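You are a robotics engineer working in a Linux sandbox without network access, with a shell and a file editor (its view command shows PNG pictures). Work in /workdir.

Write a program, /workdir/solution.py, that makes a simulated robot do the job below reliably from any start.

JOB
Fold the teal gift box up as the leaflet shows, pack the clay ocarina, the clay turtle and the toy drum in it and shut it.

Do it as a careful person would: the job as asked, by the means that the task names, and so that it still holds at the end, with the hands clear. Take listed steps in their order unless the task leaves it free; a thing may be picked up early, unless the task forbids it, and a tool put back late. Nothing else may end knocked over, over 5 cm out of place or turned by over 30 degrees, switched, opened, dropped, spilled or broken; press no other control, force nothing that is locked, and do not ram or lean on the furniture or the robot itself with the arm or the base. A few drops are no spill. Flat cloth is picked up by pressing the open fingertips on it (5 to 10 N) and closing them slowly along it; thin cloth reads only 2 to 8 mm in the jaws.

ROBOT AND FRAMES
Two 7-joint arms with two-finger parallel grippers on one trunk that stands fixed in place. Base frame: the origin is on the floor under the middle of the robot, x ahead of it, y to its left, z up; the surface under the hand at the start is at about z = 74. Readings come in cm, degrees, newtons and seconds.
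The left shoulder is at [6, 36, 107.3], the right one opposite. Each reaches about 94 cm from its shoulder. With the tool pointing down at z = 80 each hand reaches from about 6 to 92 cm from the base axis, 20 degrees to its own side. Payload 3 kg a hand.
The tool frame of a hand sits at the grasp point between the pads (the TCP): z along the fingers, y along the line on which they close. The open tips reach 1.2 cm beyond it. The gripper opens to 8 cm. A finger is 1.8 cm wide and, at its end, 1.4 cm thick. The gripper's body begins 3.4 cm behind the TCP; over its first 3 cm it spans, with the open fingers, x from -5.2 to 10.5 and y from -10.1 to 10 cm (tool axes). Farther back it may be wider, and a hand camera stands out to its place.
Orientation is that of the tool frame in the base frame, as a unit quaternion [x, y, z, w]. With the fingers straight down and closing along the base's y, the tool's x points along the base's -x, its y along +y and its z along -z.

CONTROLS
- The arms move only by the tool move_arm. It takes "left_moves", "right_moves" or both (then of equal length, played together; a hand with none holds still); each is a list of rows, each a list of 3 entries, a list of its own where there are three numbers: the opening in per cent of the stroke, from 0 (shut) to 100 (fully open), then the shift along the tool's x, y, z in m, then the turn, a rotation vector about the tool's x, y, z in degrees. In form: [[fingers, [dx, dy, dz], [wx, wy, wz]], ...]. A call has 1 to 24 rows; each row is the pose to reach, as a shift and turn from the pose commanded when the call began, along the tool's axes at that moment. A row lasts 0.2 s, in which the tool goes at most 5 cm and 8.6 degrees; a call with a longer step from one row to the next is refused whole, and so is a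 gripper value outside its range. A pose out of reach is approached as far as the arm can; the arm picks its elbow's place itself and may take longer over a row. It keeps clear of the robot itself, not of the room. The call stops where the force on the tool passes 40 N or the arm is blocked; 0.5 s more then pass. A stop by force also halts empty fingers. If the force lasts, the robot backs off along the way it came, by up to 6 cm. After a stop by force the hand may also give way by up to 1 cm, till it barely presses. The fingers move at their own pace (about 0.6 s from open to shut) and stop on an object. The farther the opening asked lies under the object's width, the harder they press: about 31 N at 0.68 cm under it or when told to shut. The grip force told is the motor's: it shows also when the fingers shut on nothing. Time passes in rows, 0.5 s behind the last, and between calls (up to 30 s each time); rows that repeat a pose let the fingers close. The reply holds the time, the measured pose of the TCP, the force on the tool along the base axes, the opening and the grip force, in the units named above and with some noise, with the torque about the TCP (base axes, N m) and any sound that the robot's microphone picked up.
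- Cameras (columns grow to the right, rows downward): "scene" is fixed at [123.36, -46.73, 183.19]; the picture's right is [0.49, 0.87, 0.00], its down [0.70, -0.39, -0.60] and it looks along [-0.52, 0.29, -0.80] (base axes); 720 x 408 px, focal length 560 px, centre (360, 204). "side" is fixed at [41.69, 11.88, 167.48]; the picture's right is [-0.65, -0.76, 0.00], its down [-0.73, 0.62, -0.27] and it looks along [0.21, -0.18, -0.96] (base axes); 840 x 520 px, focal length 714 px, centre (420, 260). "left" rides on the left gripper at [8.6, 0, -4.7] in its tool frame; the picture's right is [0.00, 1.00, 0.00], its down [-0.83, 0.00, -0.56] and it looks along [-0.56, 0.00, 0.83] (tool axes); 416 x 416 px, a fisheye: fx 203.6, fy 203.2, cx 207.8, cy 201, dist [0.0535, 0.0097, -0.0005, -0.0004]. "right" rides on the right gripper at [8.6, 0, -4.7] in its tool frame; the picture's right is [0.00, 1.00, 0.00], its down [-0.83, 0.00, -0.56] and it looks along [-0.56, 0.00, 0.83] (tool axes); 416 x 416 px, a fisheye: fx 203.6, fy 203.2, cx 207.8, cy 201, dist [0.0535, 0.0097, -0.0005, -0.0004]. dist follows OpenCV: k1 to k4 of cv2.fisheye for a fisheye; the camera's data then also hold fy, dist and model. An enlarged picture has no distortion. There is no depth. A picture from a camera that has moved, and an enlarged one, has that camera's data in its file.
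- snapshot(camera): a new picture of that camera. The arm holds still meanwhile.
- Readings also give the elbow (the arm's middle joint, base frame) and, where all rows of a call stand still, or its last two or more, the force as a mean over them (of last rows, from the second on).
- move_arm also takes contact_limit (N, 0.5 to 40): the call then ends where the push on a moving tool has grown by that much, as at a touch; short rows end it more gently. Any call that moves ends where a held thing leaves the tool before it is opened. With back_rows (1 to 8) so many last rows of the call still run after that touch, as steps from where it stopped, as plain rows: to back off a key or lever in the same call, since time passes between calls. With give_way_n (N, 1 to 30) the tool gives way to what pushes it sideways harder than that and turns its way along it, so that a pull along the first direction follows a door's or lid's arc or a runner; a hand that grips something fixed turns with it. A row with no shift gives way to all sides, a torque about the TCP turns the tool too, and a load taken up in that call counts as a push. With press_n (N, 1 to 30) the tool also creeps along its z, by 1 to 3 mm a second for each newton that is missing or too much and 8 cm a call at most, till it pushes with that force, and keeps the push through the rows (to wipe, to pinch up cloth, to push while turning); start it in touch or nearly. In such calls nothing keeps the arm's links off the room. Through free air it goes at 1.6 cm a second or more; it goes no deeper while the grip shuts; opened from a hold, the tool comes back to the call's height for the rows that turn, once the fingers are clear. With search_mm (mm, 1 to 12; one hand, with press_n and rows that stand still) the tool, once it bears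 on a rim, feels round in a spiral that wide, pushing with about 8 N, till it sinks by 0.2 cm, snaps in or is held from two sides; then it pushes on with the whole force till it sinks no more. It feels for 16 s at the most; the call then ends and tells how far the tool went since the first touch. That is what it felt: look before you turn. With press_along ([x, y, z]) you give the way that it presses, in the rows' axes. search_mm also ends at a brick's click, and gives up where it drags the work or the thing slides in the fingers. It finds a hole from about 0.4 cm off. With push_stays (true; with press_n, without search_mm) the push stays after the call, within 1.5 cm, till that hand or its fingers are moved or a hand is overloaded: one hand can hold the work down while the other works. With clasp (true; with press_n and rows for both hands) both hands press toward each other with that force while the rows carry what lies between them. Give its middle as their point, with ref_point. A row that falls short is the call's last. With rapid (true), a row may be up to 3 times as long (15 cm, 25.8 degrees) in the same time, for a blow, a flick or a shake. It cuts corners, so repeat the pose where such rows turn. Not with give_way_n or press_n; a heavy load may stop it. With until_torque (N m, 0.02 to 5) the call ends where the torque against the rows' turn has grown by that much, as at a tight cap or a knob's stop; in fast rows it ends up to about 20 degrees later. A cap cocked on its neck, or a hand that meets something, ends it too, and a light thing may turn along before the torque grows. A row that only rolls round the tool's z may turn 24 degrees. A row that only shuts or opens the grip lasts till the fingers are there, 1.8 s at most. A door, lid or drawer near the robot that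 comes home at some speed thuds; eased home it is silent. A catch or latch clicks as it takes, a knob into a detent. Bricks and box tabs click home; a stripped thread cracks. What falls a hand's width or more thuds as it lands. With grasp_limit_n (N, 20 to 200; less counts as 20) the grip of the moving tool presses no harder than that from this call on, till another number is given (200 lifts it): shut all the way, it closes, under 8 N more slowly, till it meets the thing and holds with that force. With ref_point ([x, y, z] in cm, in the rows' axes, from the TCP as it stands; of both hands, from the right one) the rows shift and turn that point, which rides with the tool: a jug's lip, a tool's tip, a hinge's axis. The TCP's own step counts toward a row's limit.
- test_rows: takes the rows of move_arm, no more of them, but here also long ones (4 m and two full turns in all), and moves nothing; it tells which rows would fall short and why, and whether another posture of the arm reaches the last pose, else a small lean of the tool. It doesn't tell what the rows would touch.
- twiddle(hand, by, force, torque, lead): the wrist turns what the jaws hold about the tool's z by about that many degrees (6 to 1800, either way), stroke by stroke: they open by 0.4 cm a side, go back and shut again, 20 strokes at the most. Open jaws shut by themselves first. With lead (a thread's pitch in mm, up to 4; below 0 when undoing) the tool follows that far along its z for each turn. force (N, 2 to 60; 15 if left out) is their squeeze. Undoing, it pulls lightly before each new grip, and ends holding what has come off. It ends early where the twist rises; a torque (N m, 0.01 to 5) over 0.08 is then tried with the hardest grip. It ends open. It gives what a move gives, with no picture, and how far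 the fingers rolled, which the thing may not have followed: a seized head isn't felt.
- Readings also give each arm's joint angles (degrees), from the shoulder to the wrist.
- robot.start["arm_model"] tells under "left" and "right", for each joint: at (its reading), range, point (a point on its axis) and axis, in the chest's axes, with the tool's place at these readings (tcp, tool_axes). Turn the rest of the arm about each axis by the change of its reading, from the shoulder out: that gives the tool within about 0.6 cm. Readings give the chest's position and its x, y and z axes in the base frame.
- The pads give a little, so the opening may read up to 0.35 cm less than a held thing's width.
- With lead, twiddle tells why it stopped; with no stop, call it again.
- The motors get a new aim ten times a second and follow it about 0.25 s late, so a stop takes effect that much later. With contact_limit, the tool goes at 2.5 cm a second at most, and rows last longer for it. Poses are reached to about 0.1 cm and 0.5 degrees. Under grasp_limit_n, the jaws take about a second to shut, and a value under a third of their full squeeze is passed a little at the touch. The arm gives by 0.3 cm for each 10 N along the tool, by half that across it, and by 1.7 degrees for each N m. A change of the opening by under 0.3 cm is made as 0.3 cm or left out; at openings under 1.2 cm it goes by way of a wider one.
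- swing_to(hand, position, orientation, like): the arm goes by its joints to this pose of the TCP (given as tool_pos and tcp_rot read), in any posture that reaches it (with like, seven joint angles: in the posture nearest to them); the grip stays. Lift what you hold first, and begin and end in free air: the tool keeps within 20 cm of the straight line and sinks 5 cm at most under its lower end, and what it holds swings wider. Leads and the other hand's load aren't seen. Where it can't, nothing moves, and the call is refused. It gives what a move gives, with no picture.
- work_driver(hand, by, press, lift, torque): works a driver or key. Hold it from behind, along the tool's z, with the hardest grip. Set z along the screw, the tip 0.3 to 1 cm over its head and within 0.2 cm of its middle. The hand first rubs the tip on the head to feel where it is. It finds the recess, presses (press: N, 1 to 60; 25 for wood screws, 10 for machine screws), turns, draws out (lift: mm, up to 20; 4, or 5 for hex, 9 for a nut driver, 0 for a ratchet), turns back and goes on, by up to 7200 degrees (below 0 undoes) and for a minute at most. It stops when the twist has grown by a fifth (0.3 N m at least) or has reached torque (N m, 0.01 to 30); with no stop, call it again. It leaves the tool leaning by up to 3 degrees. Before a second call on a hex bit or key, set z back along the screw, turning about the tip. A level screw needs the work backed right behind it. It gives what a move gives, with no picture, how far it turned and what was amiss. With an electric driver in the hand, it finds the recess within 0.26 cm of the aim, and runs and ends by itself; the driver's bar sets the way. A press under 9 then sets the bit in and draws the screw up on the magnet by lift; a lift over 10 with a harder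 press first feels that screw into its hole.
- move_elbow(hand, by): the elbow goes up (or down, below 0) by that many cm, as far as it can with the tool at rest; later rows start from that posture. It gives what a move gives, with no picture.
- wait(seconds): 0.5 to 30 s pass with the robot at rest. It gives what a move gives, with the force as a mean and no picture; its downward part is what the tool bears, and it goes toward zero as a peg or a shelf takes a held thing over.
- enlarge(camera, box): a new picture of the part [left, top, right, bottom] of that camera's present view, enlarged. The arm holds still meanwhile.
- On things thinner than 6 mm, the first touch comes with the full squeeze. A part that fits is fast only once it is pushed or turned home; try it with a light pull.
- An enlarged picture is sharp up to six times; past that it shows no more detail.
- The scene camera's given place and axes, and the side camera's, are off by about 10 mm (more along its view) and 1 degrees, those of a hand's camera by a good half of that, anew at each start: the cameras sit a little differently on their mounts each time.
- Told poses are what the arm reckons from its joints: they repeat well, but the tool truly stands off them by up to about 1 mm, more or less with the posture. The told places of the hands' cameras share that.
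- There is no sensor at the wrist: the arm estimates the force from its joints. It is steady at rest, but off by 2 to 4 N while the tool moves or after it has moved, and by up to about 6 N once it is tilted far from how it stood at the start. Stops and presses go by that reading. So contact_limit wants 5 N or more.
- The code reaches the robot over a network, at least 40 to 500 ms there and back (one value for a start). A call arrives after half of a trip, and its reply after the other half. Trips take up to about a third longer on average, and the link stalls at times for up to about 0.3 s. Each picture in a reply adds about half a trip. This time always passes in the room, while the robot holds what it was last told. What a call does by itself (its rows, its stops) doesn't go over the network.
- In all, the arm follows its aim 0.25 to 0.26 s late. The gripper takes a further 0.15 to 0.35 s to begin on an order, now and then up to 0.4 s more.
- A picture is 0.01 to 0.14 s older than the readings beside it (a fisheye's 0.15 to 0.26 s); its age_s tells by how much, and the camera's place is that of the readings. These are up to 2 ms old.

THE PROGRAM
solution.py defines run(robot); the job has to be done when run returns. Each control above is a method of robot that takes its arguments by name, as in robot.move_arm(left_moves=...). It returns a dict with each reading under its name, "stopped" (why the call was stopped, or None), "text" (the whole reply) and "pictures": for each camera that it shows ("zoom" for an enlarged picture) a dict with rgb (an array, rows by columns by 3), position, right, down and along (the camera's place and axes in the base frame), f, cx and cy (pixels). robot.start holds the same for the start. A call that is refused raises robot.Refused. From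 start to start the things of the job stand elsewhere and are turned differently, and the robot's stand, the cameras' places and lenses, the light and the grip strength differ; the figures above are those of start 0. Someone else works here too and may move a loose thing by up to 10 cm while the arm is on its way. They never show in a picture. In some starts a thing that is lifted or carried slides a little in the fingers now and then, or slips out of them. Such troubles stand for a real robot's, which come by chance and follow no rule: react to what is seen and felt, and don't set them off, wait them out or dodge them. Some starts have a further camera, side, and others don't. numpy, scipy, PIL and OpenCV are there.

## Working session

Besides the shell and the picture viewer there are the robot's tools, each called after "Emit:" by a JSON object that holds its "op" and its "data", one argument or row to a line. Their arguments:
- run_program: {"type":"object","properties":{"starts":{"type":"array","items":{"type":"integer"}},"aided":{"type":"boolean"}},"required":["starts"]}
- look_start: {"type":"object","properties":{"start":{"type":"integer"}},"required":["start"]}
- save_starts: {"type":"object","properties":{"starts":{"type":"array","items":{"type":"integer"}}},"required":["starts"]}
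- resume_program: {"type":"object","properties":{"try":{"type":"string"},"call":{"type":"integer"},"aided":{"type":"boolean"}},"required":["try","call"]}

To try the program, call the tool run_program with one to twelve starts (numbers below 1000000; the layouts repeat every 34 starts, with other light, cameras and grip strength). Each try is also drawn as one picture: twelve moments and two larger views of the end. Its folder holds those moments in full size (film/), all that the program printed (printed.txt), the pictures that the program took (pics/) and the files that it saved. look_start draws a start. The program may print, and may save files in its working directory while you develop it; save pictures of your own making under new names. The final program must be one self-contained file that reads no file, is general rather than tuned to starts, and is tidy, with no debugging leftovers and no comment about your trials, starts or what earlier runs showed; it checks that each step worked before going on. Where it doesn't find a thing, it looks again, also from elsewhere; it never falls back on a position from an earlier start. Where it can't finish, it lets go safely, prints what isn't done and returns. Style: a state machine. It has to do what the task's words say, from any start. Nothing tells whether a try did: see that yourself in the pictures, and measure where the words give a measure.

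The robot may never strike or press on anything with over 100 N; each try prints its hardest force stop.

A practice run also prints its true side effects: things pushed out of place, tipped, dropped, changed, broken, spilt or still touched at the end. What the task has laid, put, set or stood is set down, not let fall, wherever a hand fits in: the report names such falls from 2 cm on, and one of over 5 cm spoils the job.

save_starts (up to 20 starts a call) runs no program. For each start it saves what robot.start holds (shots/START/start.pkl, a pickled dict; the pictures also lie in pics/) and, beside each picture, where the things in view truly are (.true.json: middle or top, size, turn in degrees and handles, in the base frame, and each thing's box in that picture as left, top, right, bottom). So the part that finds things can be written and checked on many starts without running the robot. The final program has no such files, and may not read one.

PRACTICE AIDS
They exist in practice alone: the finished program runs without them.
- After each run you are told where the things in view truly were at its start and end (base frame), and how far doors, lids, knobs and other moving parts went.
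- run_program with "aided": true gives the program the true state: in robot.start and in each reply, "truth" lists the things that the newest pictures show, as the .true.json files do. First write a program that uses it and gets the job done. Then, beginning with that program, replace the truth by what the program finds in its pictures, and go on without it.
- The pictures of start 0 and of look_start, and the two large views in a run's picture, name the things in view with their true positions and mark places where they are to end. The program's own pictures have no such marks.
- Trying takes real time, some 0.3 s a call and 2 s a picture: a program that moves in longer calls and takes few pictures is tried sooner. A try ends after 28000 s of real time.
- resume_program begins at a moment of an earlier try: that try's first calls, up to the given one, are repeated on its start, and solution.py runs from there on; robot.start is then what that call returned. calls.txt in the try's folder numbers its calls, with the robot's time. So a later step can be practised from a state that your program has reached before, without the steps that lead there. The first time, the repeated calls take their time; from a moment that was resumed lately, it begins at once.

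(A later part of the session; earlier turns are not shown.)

```bash
cd /workdir && cat src/a_head.py src/b_arms.py
```

```text
"""Fold the teal gift box, pack three toys in it and shut it.

Lengths are in cm, angles in degrees. Box work is described in the box's own frame:
U across the box toward the robot's left, Y from the front wall toward the lid, Z up from the table.
"""
from collections import Counter, namedtuple

import cv2
import numpy as np
from scipy.ndimage import map_coordinates
from scipy.spatial.transform import Rotation

HANDS = ('left', 'right')
SIDE = {'left': 1, 'right': -1}
OTHER = {'left': 'right', 'right': 'left'}
TABLE = 74.0
LEAFLET_LEAN = 0.5      # the leaflet leans away to the left by at least this much for each cm of height


def vec(*values):
    return np.array(values, float)


def sind(angle):
    return np.sin(np.radians(angle))


def cosd(angle):
    return np.cos(np.radians(angle))


def unit(angle):
    return vec(cosd(angle), sind(angle))


def steps(start, end, size):
    """Values from just after start up to end, at most size apart."""
    return np.linspace(start, end, int(np.ceil(abs(end - start) / size - 1e-6)) + 1)[1:]


class Failed(Exception):
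    """A step did not go as planned; the state machine looks again and decides."""


# ---------------------------------------------------------------- arms

TIP = 1.25              # fingertips beyond the TCP
FINGER = 1.25           # from a finger's pad to its back
HALF_WIDTH = 0.9        # half a finger's width
GRASP_LEVEL = 0.45      # fingertips over the floor when they take a toy
WRIST = 21.0            # wrist above the TCP, along the tool
REACH = 78.0            # comfortable distance from shoulder to wrist
SHOULDER = {'left': vec(6, 36, 107.3), 'right': vec(6, -36, 107.3)}
MID_HEADING = {'left': 95.0, 'right': 230.0}    # middle of each wrist's travel
UPPER_ARM_ROLL = {'left': 15.0, 'right': 22.0}  # third joint, for an elbow that stands up and a little out
DOWN = np.diag([1.0, -1.0, -1.0])

Pose = namedtuple('Pose', 'place axes opening')


def attitude(head, lean, roll):
    """Upright axes turned to a heading, leaned toward it and rolled toward its left."""
    return Rotation.from_euler('ZXY', [head, -roll, lean], degrees=True).as_matrix()


def hand_angles(hand, axes):
    """Heading (within the wrist's travel), lean and roll of a tool orientation."""
    head, roll, lean = Rotation.from_matrix(axes @ DOWN).as_euler('ZXY', degrees=True)
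    return vec((head - MID_HEADING[hand] + 180) % 360 + MID_HEADING[hand] - 180, lean, -roll)


def stretch(hand, pose):
    """Distance from the shoulder to the wrist in that pose."""
    return np.linalg.norm(pose.place - WRIST * pose.axes[:, 2] - SHOULDER[hand])


def safe_drop(z):
    """How far the TCP may sink in one row from that height, so that a thing in its way is not struck hard."""
    return max(0.85, (z - TABLE - 8) / 2)


class Frame:
    """A frame on the table. With mirror set its first axis is flipped."""

    def __init__(self, x, y, yaw=0.0, mirror=False, z=TABLE):
        self.origin = vec(x, y, z)
        self.axes = attitude(yaw, 0, 0) @ np.diag([-1.0 if mirror else 1.0, 1.0, 1.0])

    def world(self, points):
        return self.origin + np.asarray(points, float) @ self.axes.T

    def local(self, points):
        return (np.asarray(points, float) - self.origin) @ self.axes

    def pose(self, point, head, lean=0.0, roll=0.0, opening=0.0, ahead=0.0, aside=0.0):
        """The pose that puts one spot of the fingertips' plane at point.

        The camera side of the hand faces head. The spot lies ahead (toward head) and aside
        (toward head + 90) of the middle between the tips.
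        """
        turn = self.axes @ attitude(head, lean, roll)
        x, z = turn[:, 0], -turn[:, 2]
        return Pose(self.world(point) - turn @ vec(ahead, aside, -TIP), np.c_[x, np.cross(z, x), z], opening)


class Arms:
    """Moves the hands through poses given in the base frame and keeps the latest readings."""

    def __init__(self, robot):
        self.robot = robot
        self.reply = robot.start
        self.aim = {hand: self.measured(hand) for hand in HANDS}
        self.stale = set()      # hands whose aim was last taken from a reading under load
        self.clicks = 0
        self.upset = False

    def measured(self, hand):
        axes = Rotation.from_quat(self.reply[hand + '_tcp_rot']).as_matrix()
        return Pose(vec(*self.reply[hand + '_tool_pos']), axes, min(8.0, self.opening(hand)))

    def opening(self, hand):
        return self.reply[hand + '_opening']

    def holds_toy(self, hand):
        return self.aim[hand].opening == 0 and self.opening(hand) > 2.5 and self.reply[hand + '_grasp_force'] > 5

    def force(self, hand):
        return vec(*self.reply[hand + '_contact_force'])

    def tips(self, hand):
        pose = self.measured(hand)
        return pose.place + TIP * pose.axes[:, 2]

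    def shifted(self, hand, shift, opening=None):
        aim = self.aim[hand]
        return Pose(aim.place + shift, aim.axes, aim.opening if opening is None else opening)

    def raised(self, hand, by, opening=None):
        return self.shifted(hand, vec(0, 0, by), opening)

    def between(self, hand, start, end):
        return self._rows({hand: [end]}, 2, 15, {hand: start})[hand]

    def _rows(self, ways, step, turn, starts):
        """Cuts the ways into short rows, the same number for each hand."""
        rows = {hand: [] for hand in ways}
        last = dict(starts)
        for index in range(len(next(iter(ways.values())))):
            legs = {}
            for hand, way in ways.items():
                legs[hand] = [np.r_[pose.place, hand_angles(hand, pose.axes), pose.opening]
                              for pose in (last[hand], way[index])]
                last[hand] = way[index]
            count = 1
            for a, b in legs.values():
                dh, dl, dr = np.abs(b - a)[3:6]
                angle = np.sqrt(dh ** 2 + dl ** 2 + dr ** 2 + 2 * dh * dl * sind(max(abs(a[5]), abs(b[5]))))
                count = max(count, int(np.ceil(max(np.linalg.norm((b - a)[:3]) / step, angle / turn) - 1e-6)))
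            share = 0.0
            while share < 1 - 1e-6:
                share = min(1.0, share + 1 / count,
                            *[share + safe_drop(a[2] + (b[2] - a[2]) * share) / (a[2] - b[2])
                              for a, b in legs.values() if b[2] < a[2]])
                for hand, (a, b) in legs.items():
                    v = a + (b - a) * share
                    rows[hand].append(Pose(v[:3], attitude(*v[3:6]) @ DOWN, v[6]))
        return rows

    def _send(self, rows, options):
        """One call of move_arm; the aims follow what the robot then holds."""
        moves = {}
        for hand, poses in rows.items():
            place, axes, _ = self.aim[hand]
            moves[hand + '_moves'] = [
                [float(np.clip(pose.opening * 12.5, 0, 100)), ((pose.place - place) @ axes / 100).tolist(),
                 np.degrees(Rotation.from_matrix(axes.T @ pose.axes).as_rotvec()).tolist()] for pose in poses]
        self.reply = self.robot.move_arm(**moves, **options)
        self.clicks += sum(line.count('click') for line in self.reply['text'].splitlines() if line.startswith('heard'))
        stop = self.reply['stopped'] or ''
        gentle = 'press_n' in options or 'as much' in stop
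        trouble = stop if stop and not gentle else None
        for hand, poses in rows.items():
            goal, now = poses[-1], self.measured(hand)
            short = hand + ' hand out of reach' in self.reply['text']
            off = np.linalg.norm(goal.place - now.place)
            turned = np.degrees(Rotation.from_matrix(goal.axes.T @ now.axes).magnitude())
            if stop or gentle or short:
                self.aim[hand] = Pose(now.place, goal.axes if gentle and turned < 1.7 else now.axes, goal.opening)
                self.stale.add(hand)
                if short and not stop and off > 0.7:
                    trouble = 'the %s hand fell short of its pose' % hand
                continue
            free = np.linalg.norm(goal.place - self.aim[hand].place) > 1 and np.linalg.norm(self.force(hand)) < 4.5
            if free and (hand in self.stale or off > 0.25 or turned > 0.9):
                goal = Pose(now.place, now.axes if turned > 0.9 else goal.axes, goal.opening)
                self.stale.discard(hand)
            self.aim[hand] = goal
        if trouble:
            raise Failed(trouble)
        return bool(stop)

    def move(self, ways, step=4.5, turn=8.0, **options):
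        """Plays equally long lists of poses together. Tells whether a touch ended the move."""
        rows = self._rows(ways, step, turn, self.aim)
        if len(next(iter(rows.values()))) <= 24:
            return self._send(rows, options)
        if self._send({hand: poses[:24] for hand, poses in rows.items()}, options):
            return True
        return self.move({hand: poses[24:] for hand, poses in rows.items()}, 4.9, 8.5, **options)

    def settle(self, hand):
        """Brings an elbow that has wandered back to its place: up, and a little outward of the other arm."""
        angles, aim = vec(*self.reply[hand + '_joint angles']), self.aim[hand]
        off = angles[2] - UPPER_ARM_ROLL[hand]
        if abs(off) > 12:
            angles[[0, 2, 4]] += off, -off, -angles[4]
            self.reply = self.robot.swing_to(hand=hand, position=aim.place.tolist(), like=angles.tolist(),
                                             orientation=Rotation.from_matrix(aim.axes).as_quat().tolist())

    def go(self, hand, *poses, **options):
        return self.move({hand: poses}, **options)

    def touch(self, hand, goal, step=0.3):
        """Goes toward goal till the hand meets something."""
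        return self.go(hand, goal, step=step, contact_limit=5)

    def press(self, hand, force, stay=False):
        """Presses straight down with that force."""
        aim = self.aim[hand]
        self.go(hand, *[aim] * 4, press_n=force, push_stays=stay, press_along=(-aim.axes[2]).tolist())

    def grip(self, hand, pose, force):
        """Shuts the fingers in that pose and tells the width of what they hold."""
        self.go(hand, *[pose._replace(opening=0.0)] * 2, grasp_limit_n=force)
        return self.opening(hand)
```

```bash
cd /workdir && cat src/c_box.py src/e_plan.py
```

```text
# ---------------------------------------------------------------- the card

SKIN = 0.15             # half the card's thickness
SIDE_AT, END_AT = 7.65, 7.16    # creases round the base, from its middle
WALL = 5.11             # height of the walls
INNER_EDGE = 17.72      # free edge of the inner wall in the flat blank
LID = 13.3
FLAP_AT, FLAP = 25.57, 4.3
WING_AT, WING = 7.19, 4.28

Panel = namedtuple('Panel', 'parent way at outline')


def whole(*half):
    """An outline that is symmetric about the box's middle line."""
    return [*half, *[(-u, y) for u, y in reversed(half)]]


def cut_blank():
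    """The panels of the flat blank. Each hangs on its parent by a crease at that distance that way."""
    panels = {
        'base': Panel(None, 0, 0, whole((SIDE_AT, -END_AT), (SIDE_AT, END_AT))),
        'front wall': Panel('base', 270, END_AT, whole((7.8, -END_AT), (7.8, -12.27))),
        'wall top': Panel('front wall', 270, 12.27, whole((7.35, -12.27), (7.35, -12.95))),
        'inner wall': Panel('wall top', 270, 12.95, whole((7.35, -12.95), (7.02, -INNER_EDGE), (6.05, -INNER_EDGE),
                                                          (5.65, -18.02), (2.7, -18.02), (2.35, -INNER_EDGE))),
        'back wall': Panel('base', 90, END_AT, whole((7.8, END_AT), (7.8, 12.27))),
        'lid': Panel('back wall', 90, 12.27, whole((WING_AT, 12.27), (WING_AT, FLAP_AT))),
        'flap': Panel('lid', 90, FLAP_AT, whole((6.72, FLAP_AT), (5.52, 29.89))),
    }
    wing = vec((WING_AT, 13), (8.3, 13.25), (9.45, 14.3), (10.6, 15.9), (11.47, 17.65), (11.47, 23.15), (WING_AT, 25))
    side = vec((SIDE_AT, -6.82), (12.75, -6.82), (12.75, 6.82), (SIDE_AT, 6.82))
    ear = vec((7.95, 6.82), (12.55, 6.82), (12.55, 10.7), (11.6, 12.65), (7.95, 12.7))
    for hand, s in SIDE.items():
        panels[hand + ' wing'] = Panel('lid', 90 - 90 * s, WING_AT, wing * (s, 1))
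        panels[hand + ' side'] = Panel('base', 90 - 90 * s, SIDE_AT, side * (s, 1))
        panels[hand + ' back ear'] = Panel(hand + ' side', 90, 6.82, ear * (s, 1))
        panels[hand + ' front ear'] = Panel(hand + ' side', 270, 6.82, ear * (s, -1))
    return panels


PANELS = cut_blank()
CREASES = [name for name in PANELS if name != 'base']


def rim(outline, spacing):
    """Points along an outline, and the outward direction at each."""
    corners = vec(*outline)
    sense = np.sign(cv2.contourArea(corners.astype(np.float32), True))
    points, outward = [], []
    for a, b in zip(corners, np.roll(corners, -1, 0)):
        length = np.linalg.norm(b - a)
        count = int(np.ceil(length / spacing))
        points += [a + (b - a) * (k + 0.5) / count for k in range(count)]
        outward += [vec(b[1] - a[1], a[0] - b[0]) * sense / length] * count
    return vec(*points), vec(*outward)


RIMS = {name: rim(panel.outline, 0.6) for name, panel in PANELS.items()}


class Box(Frame):
    """Where the box stands and how far each crease is folded."""

    def __init__(self, x, y, yaw, folds=None):
        super().__init__(x, y, yaw, mirror=sind(yaw) < 0)
        self.stand = vec(x, y, yaw)
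        self.folds = {**dict.fromkeys(CREASES, 0.0), **(folds or {})}
        self.placed = {'base': (self.axes, self.world((0, 0, SKIN)))}
        for name in CREASES:
            parent, way, at, _ = PANELS[name]
            out, up, angle = vec(*unit(way), 0), vec(0, 0, 1), self.folds[name]
            turn = (np.eye(3) + (cosd(angle) - 1) * (np.outer(out, out) + np.outer(up, up))
                    + sind(angle) * (np.outer(up, out) - np.outer(out, up)))
            axes, origin = self.placed[parent]
            self.placed[name] = axes @ turn, origin + axes @ (out - turn @ out) * at

    def refolded(self, folds):
        return Box(*self.stand, {**self.folds, **folds})

    def face(self, name, points, eye=None):
        """Points of the flat blank where that panel has them now: on the face turned to the eye, if given."""
        axes, origin = self.placed[name]
        lift = 0.0 if eye is None else SKIN * np.sign((eye - origin) @ axes[:, 2])
        return origin + np.asarray(points, float) @ axes[:, :2].T + lift * axes[:, 2]

    def edges(self):
        return np.vstack([self.face(name, RIMS[name][0]) for name in PANELS])


# ---------------------------------------------------------------- planning

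def outward(hand):
    """The heading, in the box's frame, that turns a hand's camera to its own side."""
    return 90 - 90 * SIDE[hand]


def roles(box):
    """The hand that works at the front wall and the one that works at the lid. The right one takes the far end."""
    return ('right', 'left') if box.axes[0, 1] < 0 else ('left', 'right')


def clearance(pose, points, load=0.0):
    """The least distance from the hand, and a toy of that radius in it, to any of the points."""
    if not len(points):
        return np.inf
    half = pose.opening / 2
    low = vec((-1, half, -1), (-1, half, -3.4), (-3, 0, -30), (-5.2, 0, -30), (-6, 0, -30), (-load, 0, -0.6))
    high = vec((1, half + 1.4, TIP), (1, half + 2.2, -1), (3, 10.2, -3.4), (10.5, 3, -3.4), (6, 6, -9), (load, load, 1.7))
    seen = (points - pose.place) @ pose.axes
    seen[:, 1] = np.abs(seen[:, 1])
    beyond = np.maximum(np.maximum(low[:, None] - seen, seen - high[:, None]), 0)[:6 if load else 5]
    return np.sqrt((beyond ** 2).sum(axis=2).min())


def toy_points(toys):
    """Points that fill the toys' bodies."""
    points = [toy.place + vec(*reach * KINDS[name].sizes[0] * unit(way), z) for name, toy in toys.items()
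              for way in range(0, 360, 30) for reach, z in ((1.1, 1.2), (0.6, 2.2))]
    return vec(*points).reshape(-1, 3)


def lack(have, want):
    return max(0.0, want - have)


def key_poses(box, phase):
    """The farthest-flung poses of a phase of the folding, and the stretch of the box that needs table under it."""
    front, lid = roles(box)
    f, l = SIDE[front], SIDE[lid]
    if phase == 'tray':
        poses = [(front, box.pose((0, -19.5, 0), outward(front))),
                 (front, box.pose((0, -16.5, 3.7), outward(front), 0, -17 * f)),
                 (lid, box.pose((2.5 * l, 16.5, 0.4), 90, 6, -6 * l, 5)),
                 (lid, box.pose((7.8 * l, 4, 3.3), 90, 22, -5 * l, 5))]
        for hand, s in SIDE.items():
            poses += [(hand, box.pose((15 * s, 0, 0), 90)), (hand, box.pose((14.5 * s, 0, 1), outward(hand), 8)),
                      *[(hand, box.pose((5.4 * s, y, 2.6), outward(hand), 8, 0, 7)) for y in (-6.5, 6.5)]]
        return poses, (-13, 18)
    poses = [(front, box.pose((10.7 * f, -7, 5.4), 270, 22, 0, 8)), (front, box.pose((0, 9, 4), 90, 33, 0, 8)),
             (lid, box.pose((3 * l, -6, 12), outward(lid), 8, -20 * l, 4))]
    if phase == 'shut':
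        return poses + [(lid, box.pose((3 * l, 27, 11), outward(lid), 8, 10 * l))], (-9, 10)
    poses += [(lid, box.pose((4.4 * l, 32, 0), outward(lid))), (lid, box.pose((4.4 * l, 29.7, 3.3), outward(lid), 0, 15 * l))]
    for hand, s in SIDE.items():
        poses += [(hand, box.pose((13.7 * s, 20.2, 0), 90)), (hand, box.pose((13.2 * s, 20.2, 1), outward(hand), 9)),
                  (hand, box.pose((4.4 * s, 19, 0.4), outward(hand), 10, 0, 4))]
    return poses, (-9, 23.5)


def sweep(box, goal):
    """The box at some moments of a slide to that stand."""
    return [Box(*box.stand + share * (goal - box.stand), box.folds) for share in (0.25, 0.5, 0.75, 1)]


class Siting:
    """Rates places for the box: in reach, on the table and clear of everything else."""

    def __init__(self, box, desk, toys):
        self.box, self.desk, self.toys = box, desk, toys
        self.yaw = 90 * np.sign(sind(box.stand[2])) + 360 * np.round(box.stand[2] / 360)
        self.rim = box.local(box.edges())
        self.toy_points = toy_points(toys)

    def trouble(self, stand, phase):
        """By how many cm, in all, that stand falls short for the phase."""
        frame = Frame(*stand, mirror=self.yaw < 0)
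        poses, span = key_poses(frame, phase)
        corners = frame.world([(u, y, 0) for u in (-9.5, 9.5) for y in span])
        return (lack(corners[:, 0].min(), self.desk.near) + lack(corners[:, 1].min(), self.desk.right)
                + sum(lack(REACH, stretch(hand, pose)) for hand, pose in poses)
                + lack(min(clearance(pose, self.desk.obstacles) for hand, pose in poses if hand == 'left'), 2)
                + 3 * lack(min(clearance(pose, self.toy_points) for _, pose in poses), 1))

    def shove(self, stand):
        """How far the card would push into the toys on its way to that stand."""
        worst = 0.0
        for share in np.linspace(0.2, 1, 5):
            rim = Frame(*self.box.stand + share * (stand - self.box.stand), mirror=self.yaw < 0).world(self.rim)
            for name, toy in self.toys.items():
                gap = np.linalg.norm((rim - toy.place)[:, :2], axis=1).min()
                inside = cv2.pointPolygonTest(cv2.convexHull(rim[:, :2].astype(np.float32)), toy.place[:2], False) > 0
                worst = max(worst, lack(-gap if inside else gap, KINDS[name].radius + 0.5))
        return worst

    def best(self, phase, later):
        def cost(place):
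            stand = vec(*place, self.yaw)
            return (self.trouble(stand, phase) + 0.3 * sum(self.trouble(stand, other) for other in later)
                    + 0.5 * self.shove(stand) + 0.01 * np.linalg.norm(place - self.box.stand[:2])
                    + 0.03 * lack(place[1] - self.desk.right, 13) + 0.03 * lack(place[0], 52))

        place = min((vec(x, y) for x in range(42, 70, 4) for y in range(-28, 4, 4)), key=cost)
        for size in (2, 1, 0.5):
            place = min((place + size * vec(x, y) for x in (-1, 0, 1) for y in (-1, 0, 1)), key=cost)
        return vec(*place, self.yaw)


def within_wrist(hand, pose):
    return abs(hand_angles(hand, pose.axes)[0] - MID_HEADING[hand]) < 158


def grasps(name, toy, points):
    """For each hand, the best way to take the toy and its cost. Far toys are taken with the hand leaning back."""
    kind, spot = KINDS[name], Frame(*toy.place[:2], z=toy.place[2])
    best = {}
    for hand in HANDS:
        for head in toy.heading + np.arange(0, 360, 15):
            for lean in range(0, -41, -8):
                for opening in (7.2, 5.8):
                    pose = spot.pose((0, 0, GRASP_LEVEL + 0.95 * sind(-lean)), head, lean, 0, opening)
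                    pose = pose._replace(place=pose.place + vec(*unit(head), 0) * 0.6 * sind(-lean))
                    cost = (3 * lack(REACH, stretch(hand, pose)) - lean / 12 + 0.4 * (7.2 - opening) + 0.3 * (hand == 'right')
                            + (kind.sizes[0] > kind.sizes[1]) * 3 * sind(head - toy.heading) ** 2)
                    if within_wrist(hand, pose) and cost < best.get(hand, (np.inf,))[0]:
                        cost += 5 * lack(clearance(pose, points), 1.5)
                        best[hand] = min(best.get(hand, (np.inf,)), (cost, pose), key=lambda option: option[0])
    return best


def stowed(name, toy, box, slack=0.0):
    """Whether the toy lies in the tray, clear of where the wings and the flap go."""
    u, y, _ = box.local(toy.place)
    size = KINDS[name].sizes[0] - slack
    return abs(u) + size < 6.5 and -5.6 < y - size and y + size < 6.7


def slot(name, hand, box, others, points):
    """The best pose in which that hand can lay the toy in the tray, and its cost."""
    kind = KINDS[name]
    best = np.inf, None
    for u in kind.slot[0] + np.arange(-7, 7.1, 0.5):
        for y in kind.slot[1] + np.arange(-6, 6.1, 0.5):
            place = box.world((u, y, 0))
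            if not stowed(name, Toy(place, 0), box, slack=-0.3):
                continue
            base = 0.2 * np.hypot(u - kind.slot[0], y - kind.slot[1]) + 5 * sum(
                lack(np.linalg.norm((place - toy.place)[:2]), kind.sizes[0] + KINDS[other].sizes[0] + 0.8)
                for other, toy in others.items())
            for head in range(0, 360, 90):
                pose = box.pose((u, y, 2 * SKIN + GRASP_LEVEL), head, 0, 0, 2 * kind.sizes[1] + 0.8)
                cost = (base + 3 * lack(REACH, stretch(hand, pose))
                        + 5 * lack(6.5 - abs(u), kind.radius if head % 180 == 0 else 0))
                if within_wrist(hand, pose) and cost < best[0]:
                    cost += 5 * lack(clearance(pose._replace(place=pose.place + vec(0, 0, 1)), points), 0.6)
                    best = min(best, (cost, pose), key=lambda option: option[0])
    return best
```

```bash
cd /workdir && cat src/f_steps.py
```

```text
# ---------------------------------------------------------------- folding

def lifted(pose, by):
    return pose._replace(place=pose.place + vec(0, 0, by))


def over(pose, height):
    """That pose with the fingertips at this height over the table."""
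    return lifted(pose, TABLE + height - pose.place[2] - TIP * pose.axes[2, 2])


class Crease:
    """One spot on a crease, with a panel of that length lying flat beyond it."""

    def __init__(self, box, way, at, length, beside):
        self.box, self.way, self.at, self.length, self.beside = box, way, at, length, vec(*beside)

    def point(self, out, z):
        return vec(*self.beside + (self.at + out) * unit(self.way), z)

    def on_panel(self, angle, radius):
        """How far out and up the panel's outer face is at that fold and radius."""
        return radius * unit(angle) + SKIN * vec(sind(angle), 1 - cosd(angle))

    def finger_back(self, out, z, head, tilt=0.0, lean=0.0):
        """The back of the shut fingers faces the crease; the hand tilts away from it."""
        sense = sind(self.way - head)
        return self.box.pose(self.point(out, z), head, lean, sense * tilt, aside=-sense * FINGER)

    def finger_side(self, out, z, lean, ahead=HALF_WIDTH):
        """The side of the shut fingers faces the crease; the camera faces away from it."""
        return self.box.pose(self.point(out, z), self.way, lean, ahead=-ahead)


class Folder:
    """The hand movements that fold the box. Each takes the box as it was last seen."""

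    def __init__(self, arms):
        self.arms = arms

    def hold(self, hand, pose, force):
        """Comes down on the card and keeps it pressed to the table."""
        self.arms.go(hand, lifted(pose, 0.6))
        self.arms.touch(hand, lifted(pose, -0.9))
        self.arms.press(hand, force, stay=True)
        if abs(self.arms.measured(hand).place[2] - pose.place[2]) > 0.9:
            raise Failed('the %s hand found nothing to hold down' % hand)

    def take_wall(self, hand, pose, force=30):
        if not 0.12 < self.arms.grip(hand, pose, force) < 0.7:
            raise Failed('the %s hand did not get hold of the card' % hand)

    def lift_edge(self, hand, crease, head, bite, top=48):
        """Feels for a flat panel's edge, bites into it and raises it, so that it then stays off the table."""
        arms, edge = self.arms, crease.length
        out = crease.box.axes @ vec(*unit(crease.way), 0)
        ready = crease.finger_back(edge + 0.9, 0.05, head)
        arms.go(hand, over(ready, 12), crease.finger_back(edge + 1.1, 1.5, head))
        if arms.touch(hand, ready):
            raise Failed('something lies in the way of the %s hand' % hand)
        free = arms.force(hand)
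        for _ in range(4):
            arms.touch(hand, crease.finger_back(edge - 1.2, 0.05, head), step=0.15)
            felt = edge + 0.9 + (arms.measured(hand).place - ready.place) @ out
            arms.go(hand, crease.finger_back(felt - bite, 0.05, head))
            if (arms.force(hand) - free) @ out > 3.3:
                break
        else:
            raise Failed('the %s hand did not feel the edge' % hand)
        crease.at += felt - edge
        arms.go(hand, *[crease.finger_back(*crease.on_panel(a, edge - bite) + (0, 0.05), head,
                                           np.interp(a, (10, 50), (0, 15))) for a in steps(0, top, 3)])
        arms.go(hand, crease.finger_back(edge + 1, 2.2, head, 10), step=1)

    def push_over(self, hand, crease, finger, top, press=0):
        """Gets under a raised panel and folds it to that angle. finger(out, z, angle) gives the poses."""
        def at(angle):
            radius = crease.length - np.interp(angle, (15, 50, 90, 150), (0.25, 0.8, 1.2, 1.3))
            return finger(*crease.on_panel(angle, radius) - (0, np.interp(angle, (15, 50, 75), (0.6, 0.4, 0))), angle)

        self.arms.go(hand, finger(crease.length + 1, 2.2, 15), finger(crease.length + 0.8, 0.5, 15), at(15))
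        self.arms.go(hand, *map(at, steps(15, top, 4.5)))
        if press:
            self.arms.press(hand, press)
        self.arms.go(hand, *map(at, steps(top, 70 if press else 45, 10)))
        self.arms.go(hand, self.arms.raised(hand, 6))

    def drag(self, box, goal):
        """Moves the flat blank to a new stand under the fingertips, which slip by about a fifth of the way."""
        arms = self.arms
        stands = [Box(*box.stand + share * (goal - box.stand)) for share in np.linspace(-0.12, 1.12, 5)]
        ways = {hand: [stand.pose((10.2 * SIDE[hand], 0, 0.45), outward(hand), 8, 0, 6) for stand in stands]
                for hand in HANDS}
        if max(stretch(hand, pose) for hand in HANDS for pose in ways[hand]) > REACH + 1.5:
            way = [stand.pose((0, 0, 0.45), outward('right'), 8, 0, 6) for stand in stands]
            ways = {'right': way}
            self.stand_aside('left')
        arms.move({hand: [over(way[0], 12), lifted(way[0], 0.6)] for hand, way in ways.items()})
        arms.move({hand: [lifted(way[0], -0.9)] for hand, way in ways.items()}, step=0.3, contact_limit=5)
        arms.move({hand: [arms.aim[hand]] * 5 for hand in ways}, press_n=9)
        arms.move({hand: [lifted(pose, arms.aim[hand].place[2] - pose.place[2]) for pose in way[1:]]
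                   for hand, way in ways.items()}, step=0.6, turn=2, press_n=9)
        arms.move({hand: [arms.raised(hand, 3)] for hand in ways}, step=1)

    def slide(self, box, goal):
        """Moves the box to a new stand by a side wall, if one is up."""
        arms = self.arms

        def way(hand):
            slant = 90 - box.folds[hand + ' side']
            return [stand.pose((SIDE[hand] * (SIDE_AT + 3 * sind(slant)), 0, 3.1), 90, 0, -SIDE[hand] * slant)
                    for stand in (box, *sweep(box, goal))]

        hands = [hand for hand in HANDS if box.folds[hand + ' side'] > 55]
        if not hands:
            self.drag(box, goal)
            return
        hand = min(hands, key=lambda hand: max(stretch(hand, pose) for pose in way(hand)))
        start, *rest = way(hand)
        self.stand_aside(OTHER[hand])
        arms.go(hand, over(start, 16)._replace(opening=3.5), start._replace(opening=3.5))
        self.take_wall(hand, start)
        arms.go(hand, *rest, step=0.8, turn=2)
        arms.go(hand, *[rest[-1]._replace(opening=3.0)] * 2)

    def stand_aside(self, hand):
        self.arms.go(hand, Frame(0, 0).pose((48, 36 * SIDE[hand], 35), 180 - 90 * SIDE[hand], opening=8))

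    def fold_side(self, box, hand):
        """Folds a side far past upright, since it springs back, while the other hand holds the base."""
        other, crease = OTHER[hand], Crease(box, outward(hand), SIDE_AT, WALL, (0, 0))
        holding = box.pose((3.8 * SIDE[other], 0, 0.45), outward(other), 10, 0, 4)
        flat = box.folds[hand + ' side'] < 14
        ready = crease.finger_back(WALL + 2, 12, 90) if flat else crease.finger_side(WALL + 1, 12, 9)
        self.arms.move({hand: [ready], other: [over(holding, 12)]})
        self.hold(other, holding, 24)
        if flat:
            self.lift_edge(hand, crease, 90, 0.27, 52)
        self.push_over(hand, crease, lambda out, z, _: crease.finger_side(out, z, 9), 138, 30)

    def square_sides(self, box):
        """Pushes both sides fully upright, which lowers their ears out of the inner wall's way."""
        creases = {hand: Crease(box, outward(hand), SIDE_AT, WALL, (0, 2)) for hand in HANDS}

        def way(*points, **options):
            self.arms.move({hand: [crease.finger_side(out, z, 10) for out, z in points]
                            for hand, crease in creases.items()}, **options)

        way((3, 13), (3, 3.6), (0.9, 3.8))
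        way((-0.3, 3.8), step=0.15, contact_limit=10)
        way((1.5, 3.8), (2, 13), step=1.5)

    def fold_ears(self, box, hand, ends):
        """One open hand sweeps a side's ears in, its inner finger backing the wall; the other holds the far side."""
        arms, s, other = self.arms, SIDE[hand], OTHER[hand]

        def holding(slant, opening=0.0):
            return box.pose((-s * (SIDE_AT + 2.6 * sind(slant)), 0, SKIN + 2.6 * cosd(slant)), 90, 0, s * slant, opening)

        def spanning(end, inner, outer):
            inner, outer = vec(*inner) * (s, end), vec(*outer) * (s, end)
            head = np.degrees(np.arctan2(*(outer - inner)[::-1] * end)) - 90 * s
            return box.pose((*(inner + outer) / 2, 2.6), head, 8 * cosd(outward(hand) - head),
                            8 * sind(outward(hand) - head), np.linalg.norm(outer - inner) - 1.3)

        arms.move({hand: [box.pose((14 * s, 0, 13), outward(hand), 12, 0, 6.5)], other: [over(holding(8, 5), 12)]})
        arms.go(other, holding(8, 5))
        self.take_wall(other, holding(8))
        arms.go(other, lifted(holding(20), -0.1), turn=4)
        for end in ends:
            way = [spanning(end, *fingers) for fingers in (
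                ((5.9, 3), (11, 10.3)), ((6.65, 3), (9.3, 10.3)), ((6.65, 2.5), (7, 10.6)), ((6.65, 2), (5, 10)),
                ((6.4, 0.5), (4.4, 8.2)), ((6, -2), (4.4, 5.6)), ((6, -3.5), (5.2, 4.2)), ((6, -4.5), (6, 3.4)))]
            arms.go(hand, lifted(way[0], 6), way[0])
            arms.go(hand, *way[1:], way[-1], step=0.9, turn=4)
            arms.go(hand, *way[-2:2:-1], lifted(way[3], 6), step=1.5)
        arms.go(hand, box.pose((15 * s, 0, 14), outward(hand), 12, 0, 6.5))
        arms.go(other, holding(8), *[holding(8, 4)] * 3, turn=4)

    def hold_lid_flat(self, box, hand):
        pose = box.pose((2.5 * SIDE[hand], 16.5, 0.6), 90, 6, -6 * SIDE[hand], 5)
        self.arms.go(hand, over(pose, 14))
        self.hold(hand, pose, 22)

    def curl_front(self, box):
        """Stands the inner wall up, to have a handle for the front wall."""
        hand, other = roles(box)
        head, crease = outward(hand), Crease(box, 270, 12.45, INNER_EDGE - 12.45, (0, 0))

        def at(angle):
            """The finger rises with the edge: a downward drag would fold the inner wall before the wall top."""
            out, z = crease.on_panel(angle, crease.length)
            lag = np.interp(angle, (10, 25, 60, 100), (0.8, 0.6, 0.2, 0.6))
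            return crease.finger_back(out, z - lag, head, np.interp(angle, (10, 45, 100), (10, 17, 15)))

        self.hold_lid_flat(box, other)
        self.arms.go(hand, crease.finger_back(crease.length + 1, 14, head))
        if box.folds['wall top'] + box.folds['inner wall'] < 14:
            self.lift_edge(hand, crease, head, 0.22, 52)
        self.arms.go(hand, *[crease.finger_back(crease.length + 0.8, z, head, 10) for z in (2.2, 0.3)], at(10))
        self.arms.go(hand, *map(at, steps(10, 100, 4)))
        self.arms.go(hand, *map(at, steps(100, 45, 10)))

    def raise_front(self, box):
        """Grips the inner wall and carries the front wall up by it."""
        arms, (hand, other) = self.arms, roles(box)

        def pose(y, z, opening, tilt=0.0):
            return box.pose((0, y, z), outward(hand), 0, SIDE[hand] * tilt, opening)

        def carried(angle):
            tilt = np.interp(angle, (0, 30, 90), (0, 10, 15))
            y = -END_AT - WALL * cosd(angle) + np.interp(angle, (0, 20, 70, 90), (-0.33, 0, 0.18, 0))
            return pose(y + 2.25 * sind(tilt), SKIN + WALL * sind(angle) + 2.25 * cosd(tilt), 0, tilt)

        self.hold_lid_flat(box, other)
        arms.go(hand, pose(-13.9, 14, 8), pose(-13.9, 2.2, 8))
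        arms.go(hand, *[pose(-12.6 - opening / 6, 2.4 - opening / 40, opening) for opening in steps(8, 1, 0.5)])
        self.take_wall(hand, carried(0))
        arms.go(hand, *map(carried, steps(0, 87, 3)))
        arms.go(hand, *[pose(-7 - opening / 2, 7.6, opening) for opening in steps(0, 8, 1)], pose(-11, 14, 8))

    def lock_front(self, box):
        """Sweeps the inner wall over the ears and down into the tray, and pinches it to the front wall."""
        arms, (hand, other) = self.arms, roles(box)
        s = SIDE[hand]

        def holding(slant, opening):
            return box.pose((-s * (SIDE_AT + 3.2 * sind(slant)), 4, 3.3), 90, 22, s * slant, opening)

        def sweeping(y, z):
            return box.pose((3 * s, y, z), outward(hand), 10, 0, 4.6, aside=s * (2.3 + FINGER))

        def pinching(opening):
            return box.pose((3 * s, -6.83, 2.1), outward(hand), 10, 0, opening)

        self.square_sides(box)
        arms.move({other: [over(holding(5, 5), 14)], hand: [sweeping(-15, 14)]})
        arms.go(other, holding(5, 5))
        self.take_wall(other, holding(2, 0), 60)
        arms.go(hand, sweeping(-14.5, 7.3))
        arms.go(hand, *[sweeping(*point) for point in ((-11, 7.6), (-9, 8), (-6, 7.9), (-3.5, 7))], step=0.45)
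        if arms.go(hand, *[sweeping(*point) for point in ((-3, 5.8), (-3, 4.5), (-3.2, 3.2), (-3.6, 2.1))],
                   step=0.3, contact_limit=28):
            thickness = np.inf
            arms.go(hand, sweeping(-3.5, 7.5), sweeping(-9, 8.5), sweeping(-14, 8.5), sweeping(-14, 14), step=1.5)
        else:
            arms.go(hand, *map(pinching, np.repeat((3.6, 2.8, 2.0, 1.6, 1.2, 0.8), 3)), grasp_limit_n=30)
            thickness = arms.grip(hand, pinching(0), 30)
            arms.go(hand, *[pinching(3)] * 3, over(pinching(3), 14))
        arms.go(other, *[holding(2, 4)] * 3, over(holding(2, 4), 14))
        if not 0.7 < thickness < 1.15:
            raise Failed('the inner wall does not lie against the front wall')

    def click_tabs(self, box):
        """Presses on the wall top over each tab. Tells whether the tabs were heard to go home."""
        arms, hand = self.arms, roles(box)[0]
        for u in (4, -4):
            pose = box.pose((u * SIDE[hand], -6.7, WALL + 0.3), 90)
            arms.go(hand, over(pose, 12), lifted(pose, 0.9))
            arms.touch(hand, lifted(pose, -0.6), step=0.15)
            arms.press(hand, 16)
            arms.go(hand, arms.raised(hand, 3))

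    def lid_holder(self, box, hand, y, angle, clear=0.0):
        """The pose that holds the lid at y while it slopes by that angle."""
        s, radius = SIDE[hand], y - END_AT
        point = vec(END_AT, 0.45) + radius * unit(angle) + clear * unit(angle + 90)
        return box.pose((4.4 * s, *point), outward(hand), 10, -s * min(angle, 30), 4)

    def hold_lid(self, box, hand, y, slope=0.0):
        """Presses the lid, which may slope up, flat to the table."""
        way = [self.lid_holder(box, hand, y, angle) for angle in steps(slope + 12, 5, 4)]
        self.arms.go(hand, over(way[0], 18), *way)
        self.hold(hand, self.lid_holder(box, hand, y, 0, 0.15), 24)

    def release_lid(self, box, hand, y, slope):
        self.arms.go(hand, *[self.lid_holder(box, hand, y, angle) for angle in steps(0, slope + 8, 3)],
                     self.lid_holder(box, hand, y, slope + 8, 8))

    def hold_front(self, box, hand, lean):
        """Holds the tray down by one finger on the front wall's top."""
        pose = box.pose((6 * SIDE[hand], -7, WALL + 0.45), 270, lean, 0, 8, aside=-4.7 * SIDE[hand])
        self.arms.go(hand, over(pose, 16))
        self.hold(hand, pose, 15)

    def bend_flap(self, box, at=FLAP_AT):
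        """Folds the flap just past upright: it has to stay springy to hold the lid shut. The lid must be held."""
        hand = roles(box)[1]
        head, crease = outward(hand), Crease(box, 90, at, FLAP, (4.4 * SIDE[hand], 0))
        self.arms.go(hand, crease.finger_back(FLAP + 1.5, 16, head))
        if box.folds['flap'] < 14:
            self.lift_edge(hand, crease, head, 0.4)
        self.push_over(hand, crease, lambda out, z, angle: crease.finger_back(
            out, z, head, np.interp(angle, (15, 50, 100), (8, 15, 10)), np.interp(angle, (50, 90), (0, 8))), 100)

    def raise_back(self, box):
        """Grips the flap and carries the back wall upright by it, then lets the lid sink back."""
        arms, (other, hand) = self.arms, roles(box)
        s = SIDE[hand]

        def carried(angle, bend=0.0, opening=0.0):
            tilt = np.interp(angle, (0, 40), (0, 12))
            point = vec(END_AT, SKIN) + WALL * unit(angle) + (LID - 0.05) * unit(angle + bend) + 1.5 * unit(90 + tilt)
            return box.pose((3 * s, point[0] + opening / 8, point[1]), outward(hand), 10, -s * tilt, opening)

        self.hold_front(box, other, 15)
        arms.go(hand, over(carried(0, 0, 8), 14), carried(0, 0, 8), *[carried(0, 0, o) for o in steps(8, 1, 0.5)])
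        self.take_wall(hand, carried(0))
        arms.go(hand, *[carried(angle, min(6, 0.3 * angle)) for angle in steps(0, 92, 2)])
        arms.go(hand, *map(carried, steps(92, 32, 4)))
        arms.go(hand, carried(32, 0, 3), *[carried(32, 0, 7)] * 2, lifted(carried(32, 0, 7), 7))

    def fold_lid_parts(self, box, hand, flap, wing):
        """With the lid pressed flat, folds the flap and this hand's wing. A wing goes right over, to stay upright."""
        slope, y = box.folds['back wall'] + box.folds['lid'], 16.8 if flap else 19
        crease = Crease(box, outward(hand), WING_AT, WING, (0, 20.2))
        self.hold_lid(box, OTHER[hand], y, slope)
        if flap:
            self.bend_flap(box, FLAP_AT - 0.15)
        if wing:
            self.arms.go(hand, crease.finger_side(WING + 2, 12, 9))
            if box.folds[hand + ' wing'] < 14:
                self.lift_edge(hand, crease, 90, 0.27)
            self.push_over(hand, crease, lambda out, z, _: crease.finger_side(out, z, 9), 165, 16)
        self.arms.go(hand, box.pose((18 * SIDE[hand], 14, 16), outward(hand)))
        self.release_lid(box, OTHER[hand], y, slope)

    def shut(self, box):
        """Swings the lid over by its flap, bends the flap in against a backstop and pushes the lid home."""
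        arms, (other, hand) = self.arms, roles(box)
        s = SIDE[hand]

        def on_lid(back, lid, inset):
            return vec(END_AT, SKIN) + WALL * unit(back) + (LID - inset) * unit(back + lid) + SKIN * unit(back + lid - 90)

        def on_flap(back, lid, flap, out):
            return (on_lid(back, lid, 0) - SKIN * unit(back + lid - 90)
                    + out * unit(back + lid + flap) + SKIN * unit(back + lid + flap - 90))

        def pose(point, tilt, opening, aside):
            return box.pose((3 * s, *point), outward(hand), 8, s * tilt, opening, aside=s * aside)

        def pushing(back, lid, flap, tilt, opening):
            pad = back + lid + flap > 180 - tilt
            return pose(on_flap(back, lid, flap, 3.4 - FINGER * pad), tilt, opening, -opening / 2 - FINGER * (not pad))

        def tucking(back, lid, flap, inset, hover):
            point = on_flap(back, lid, flap, 2.2)
            span = point - on_lid(back, lid, inset) - hover * unit(back + lid - 90)
            return pose(point, np.degrees(np.arctan2(span[1], -span[0])), np.linalg.norm(span), -np.linalg.norm(span) / 2)

        def closing(back, lid, tilt, opening):
            return pose(on_lid(back, lid, 2.6), tilt, opening, opening / 2)

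        def through(shape, *keys, **options):
            way = []
            for a, b in zip(vec(*keys), vec(*keys[1:])):
                count = int(max(abs(sum(b[:2] - a[:2])) / 2.5, abs(b[2] - a[2]) / 5)) + 1
                way += [shape(*a + (b - a) * share) for share in steps(0, 1, 1 / count)]
            return arms.go(hand, *way, **options)

        def backstop(y, z, u=0.0, lean=33):
            return box.pose((s * u, y, z), 90, lean, 0, 8)

        back, lid, flap = (box.folds[name] for name in ('back wall', 'lid', 'flap'))
        first, last = (back, lid, flap, 10, 2), (89, 54, 57, -16, 3.6)
        if back + lid < 110:
            self.hold_front(box, other, 22)
            behind = pushing(*first)._replace(place=pushing(*first).place + 1.5 * box.axes[:, 1])
            arms.go(hand, lifted(behind, 8), behind, pushing(*first))
            keys = [(back + 6, lid + 5, flap + 8, 12, 2), (48, 16, 60, 15, 3), (70, 22, 62, 15, 3.6)]
            through(pushing, first, keys[0], *[key for key in keys[1:] if sum(key[:2]) > back + lid + 18],
                    (88, 30, 61, 10, 3.6))
            arms.go(other, arms.raised(other, 1), box.pose((-14 * s, -9, 9), 270, 22, 0, 8, aside=4.7 * s))
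            through(pushing, (88, 30, 61, 10, 3.6), last)
        else:
            arms.go(hand, lifted(pushing(*last), 12))
            arms.go(hand, pushing(*last), step=0.6)
        arms.go(other, box.pose((-26 * s, 2, 14), outward(other), opening=8), backstop(14, 12, -22, 10),
                backstop(12.5, 6), backstop(10, 4))
        arms.go(other, backstop(8.05, 4), step=0.4)
        through(tucking, (89, 54, 57, 0.8, 0.8), (89, 56, 70, 1.2, 0.7), (89, 58, 85, 1.8, 0.4), (89, 60, 107, 2.4, 0.2),
                (89, 68, 107, 2.6, 0))
        jammed = through(tucking, (89, 68, 107, 2.6, 0), (89, 77, 107, 2.6, 0), contact_limit=14)
        if not jammed:
            through(closing, (89, 77, -35, 3.1), (89, 78, -12, 4), (89, 80, 5, 4.6))
        arms.go(other, backstop(11, 4.2), backstop(14, 14, -20, 10))
        if jammed:
            raise Failed('the flap caught on the front wall')
        through(closing, (89, 80, 5, 4.6), (88.5, 86, 5, 4.6), (88.5, 92.5, 4, 4.6), step=0.2)
        arms.go(hand, arms.raised(hand, 1.5), step=0.4)
```

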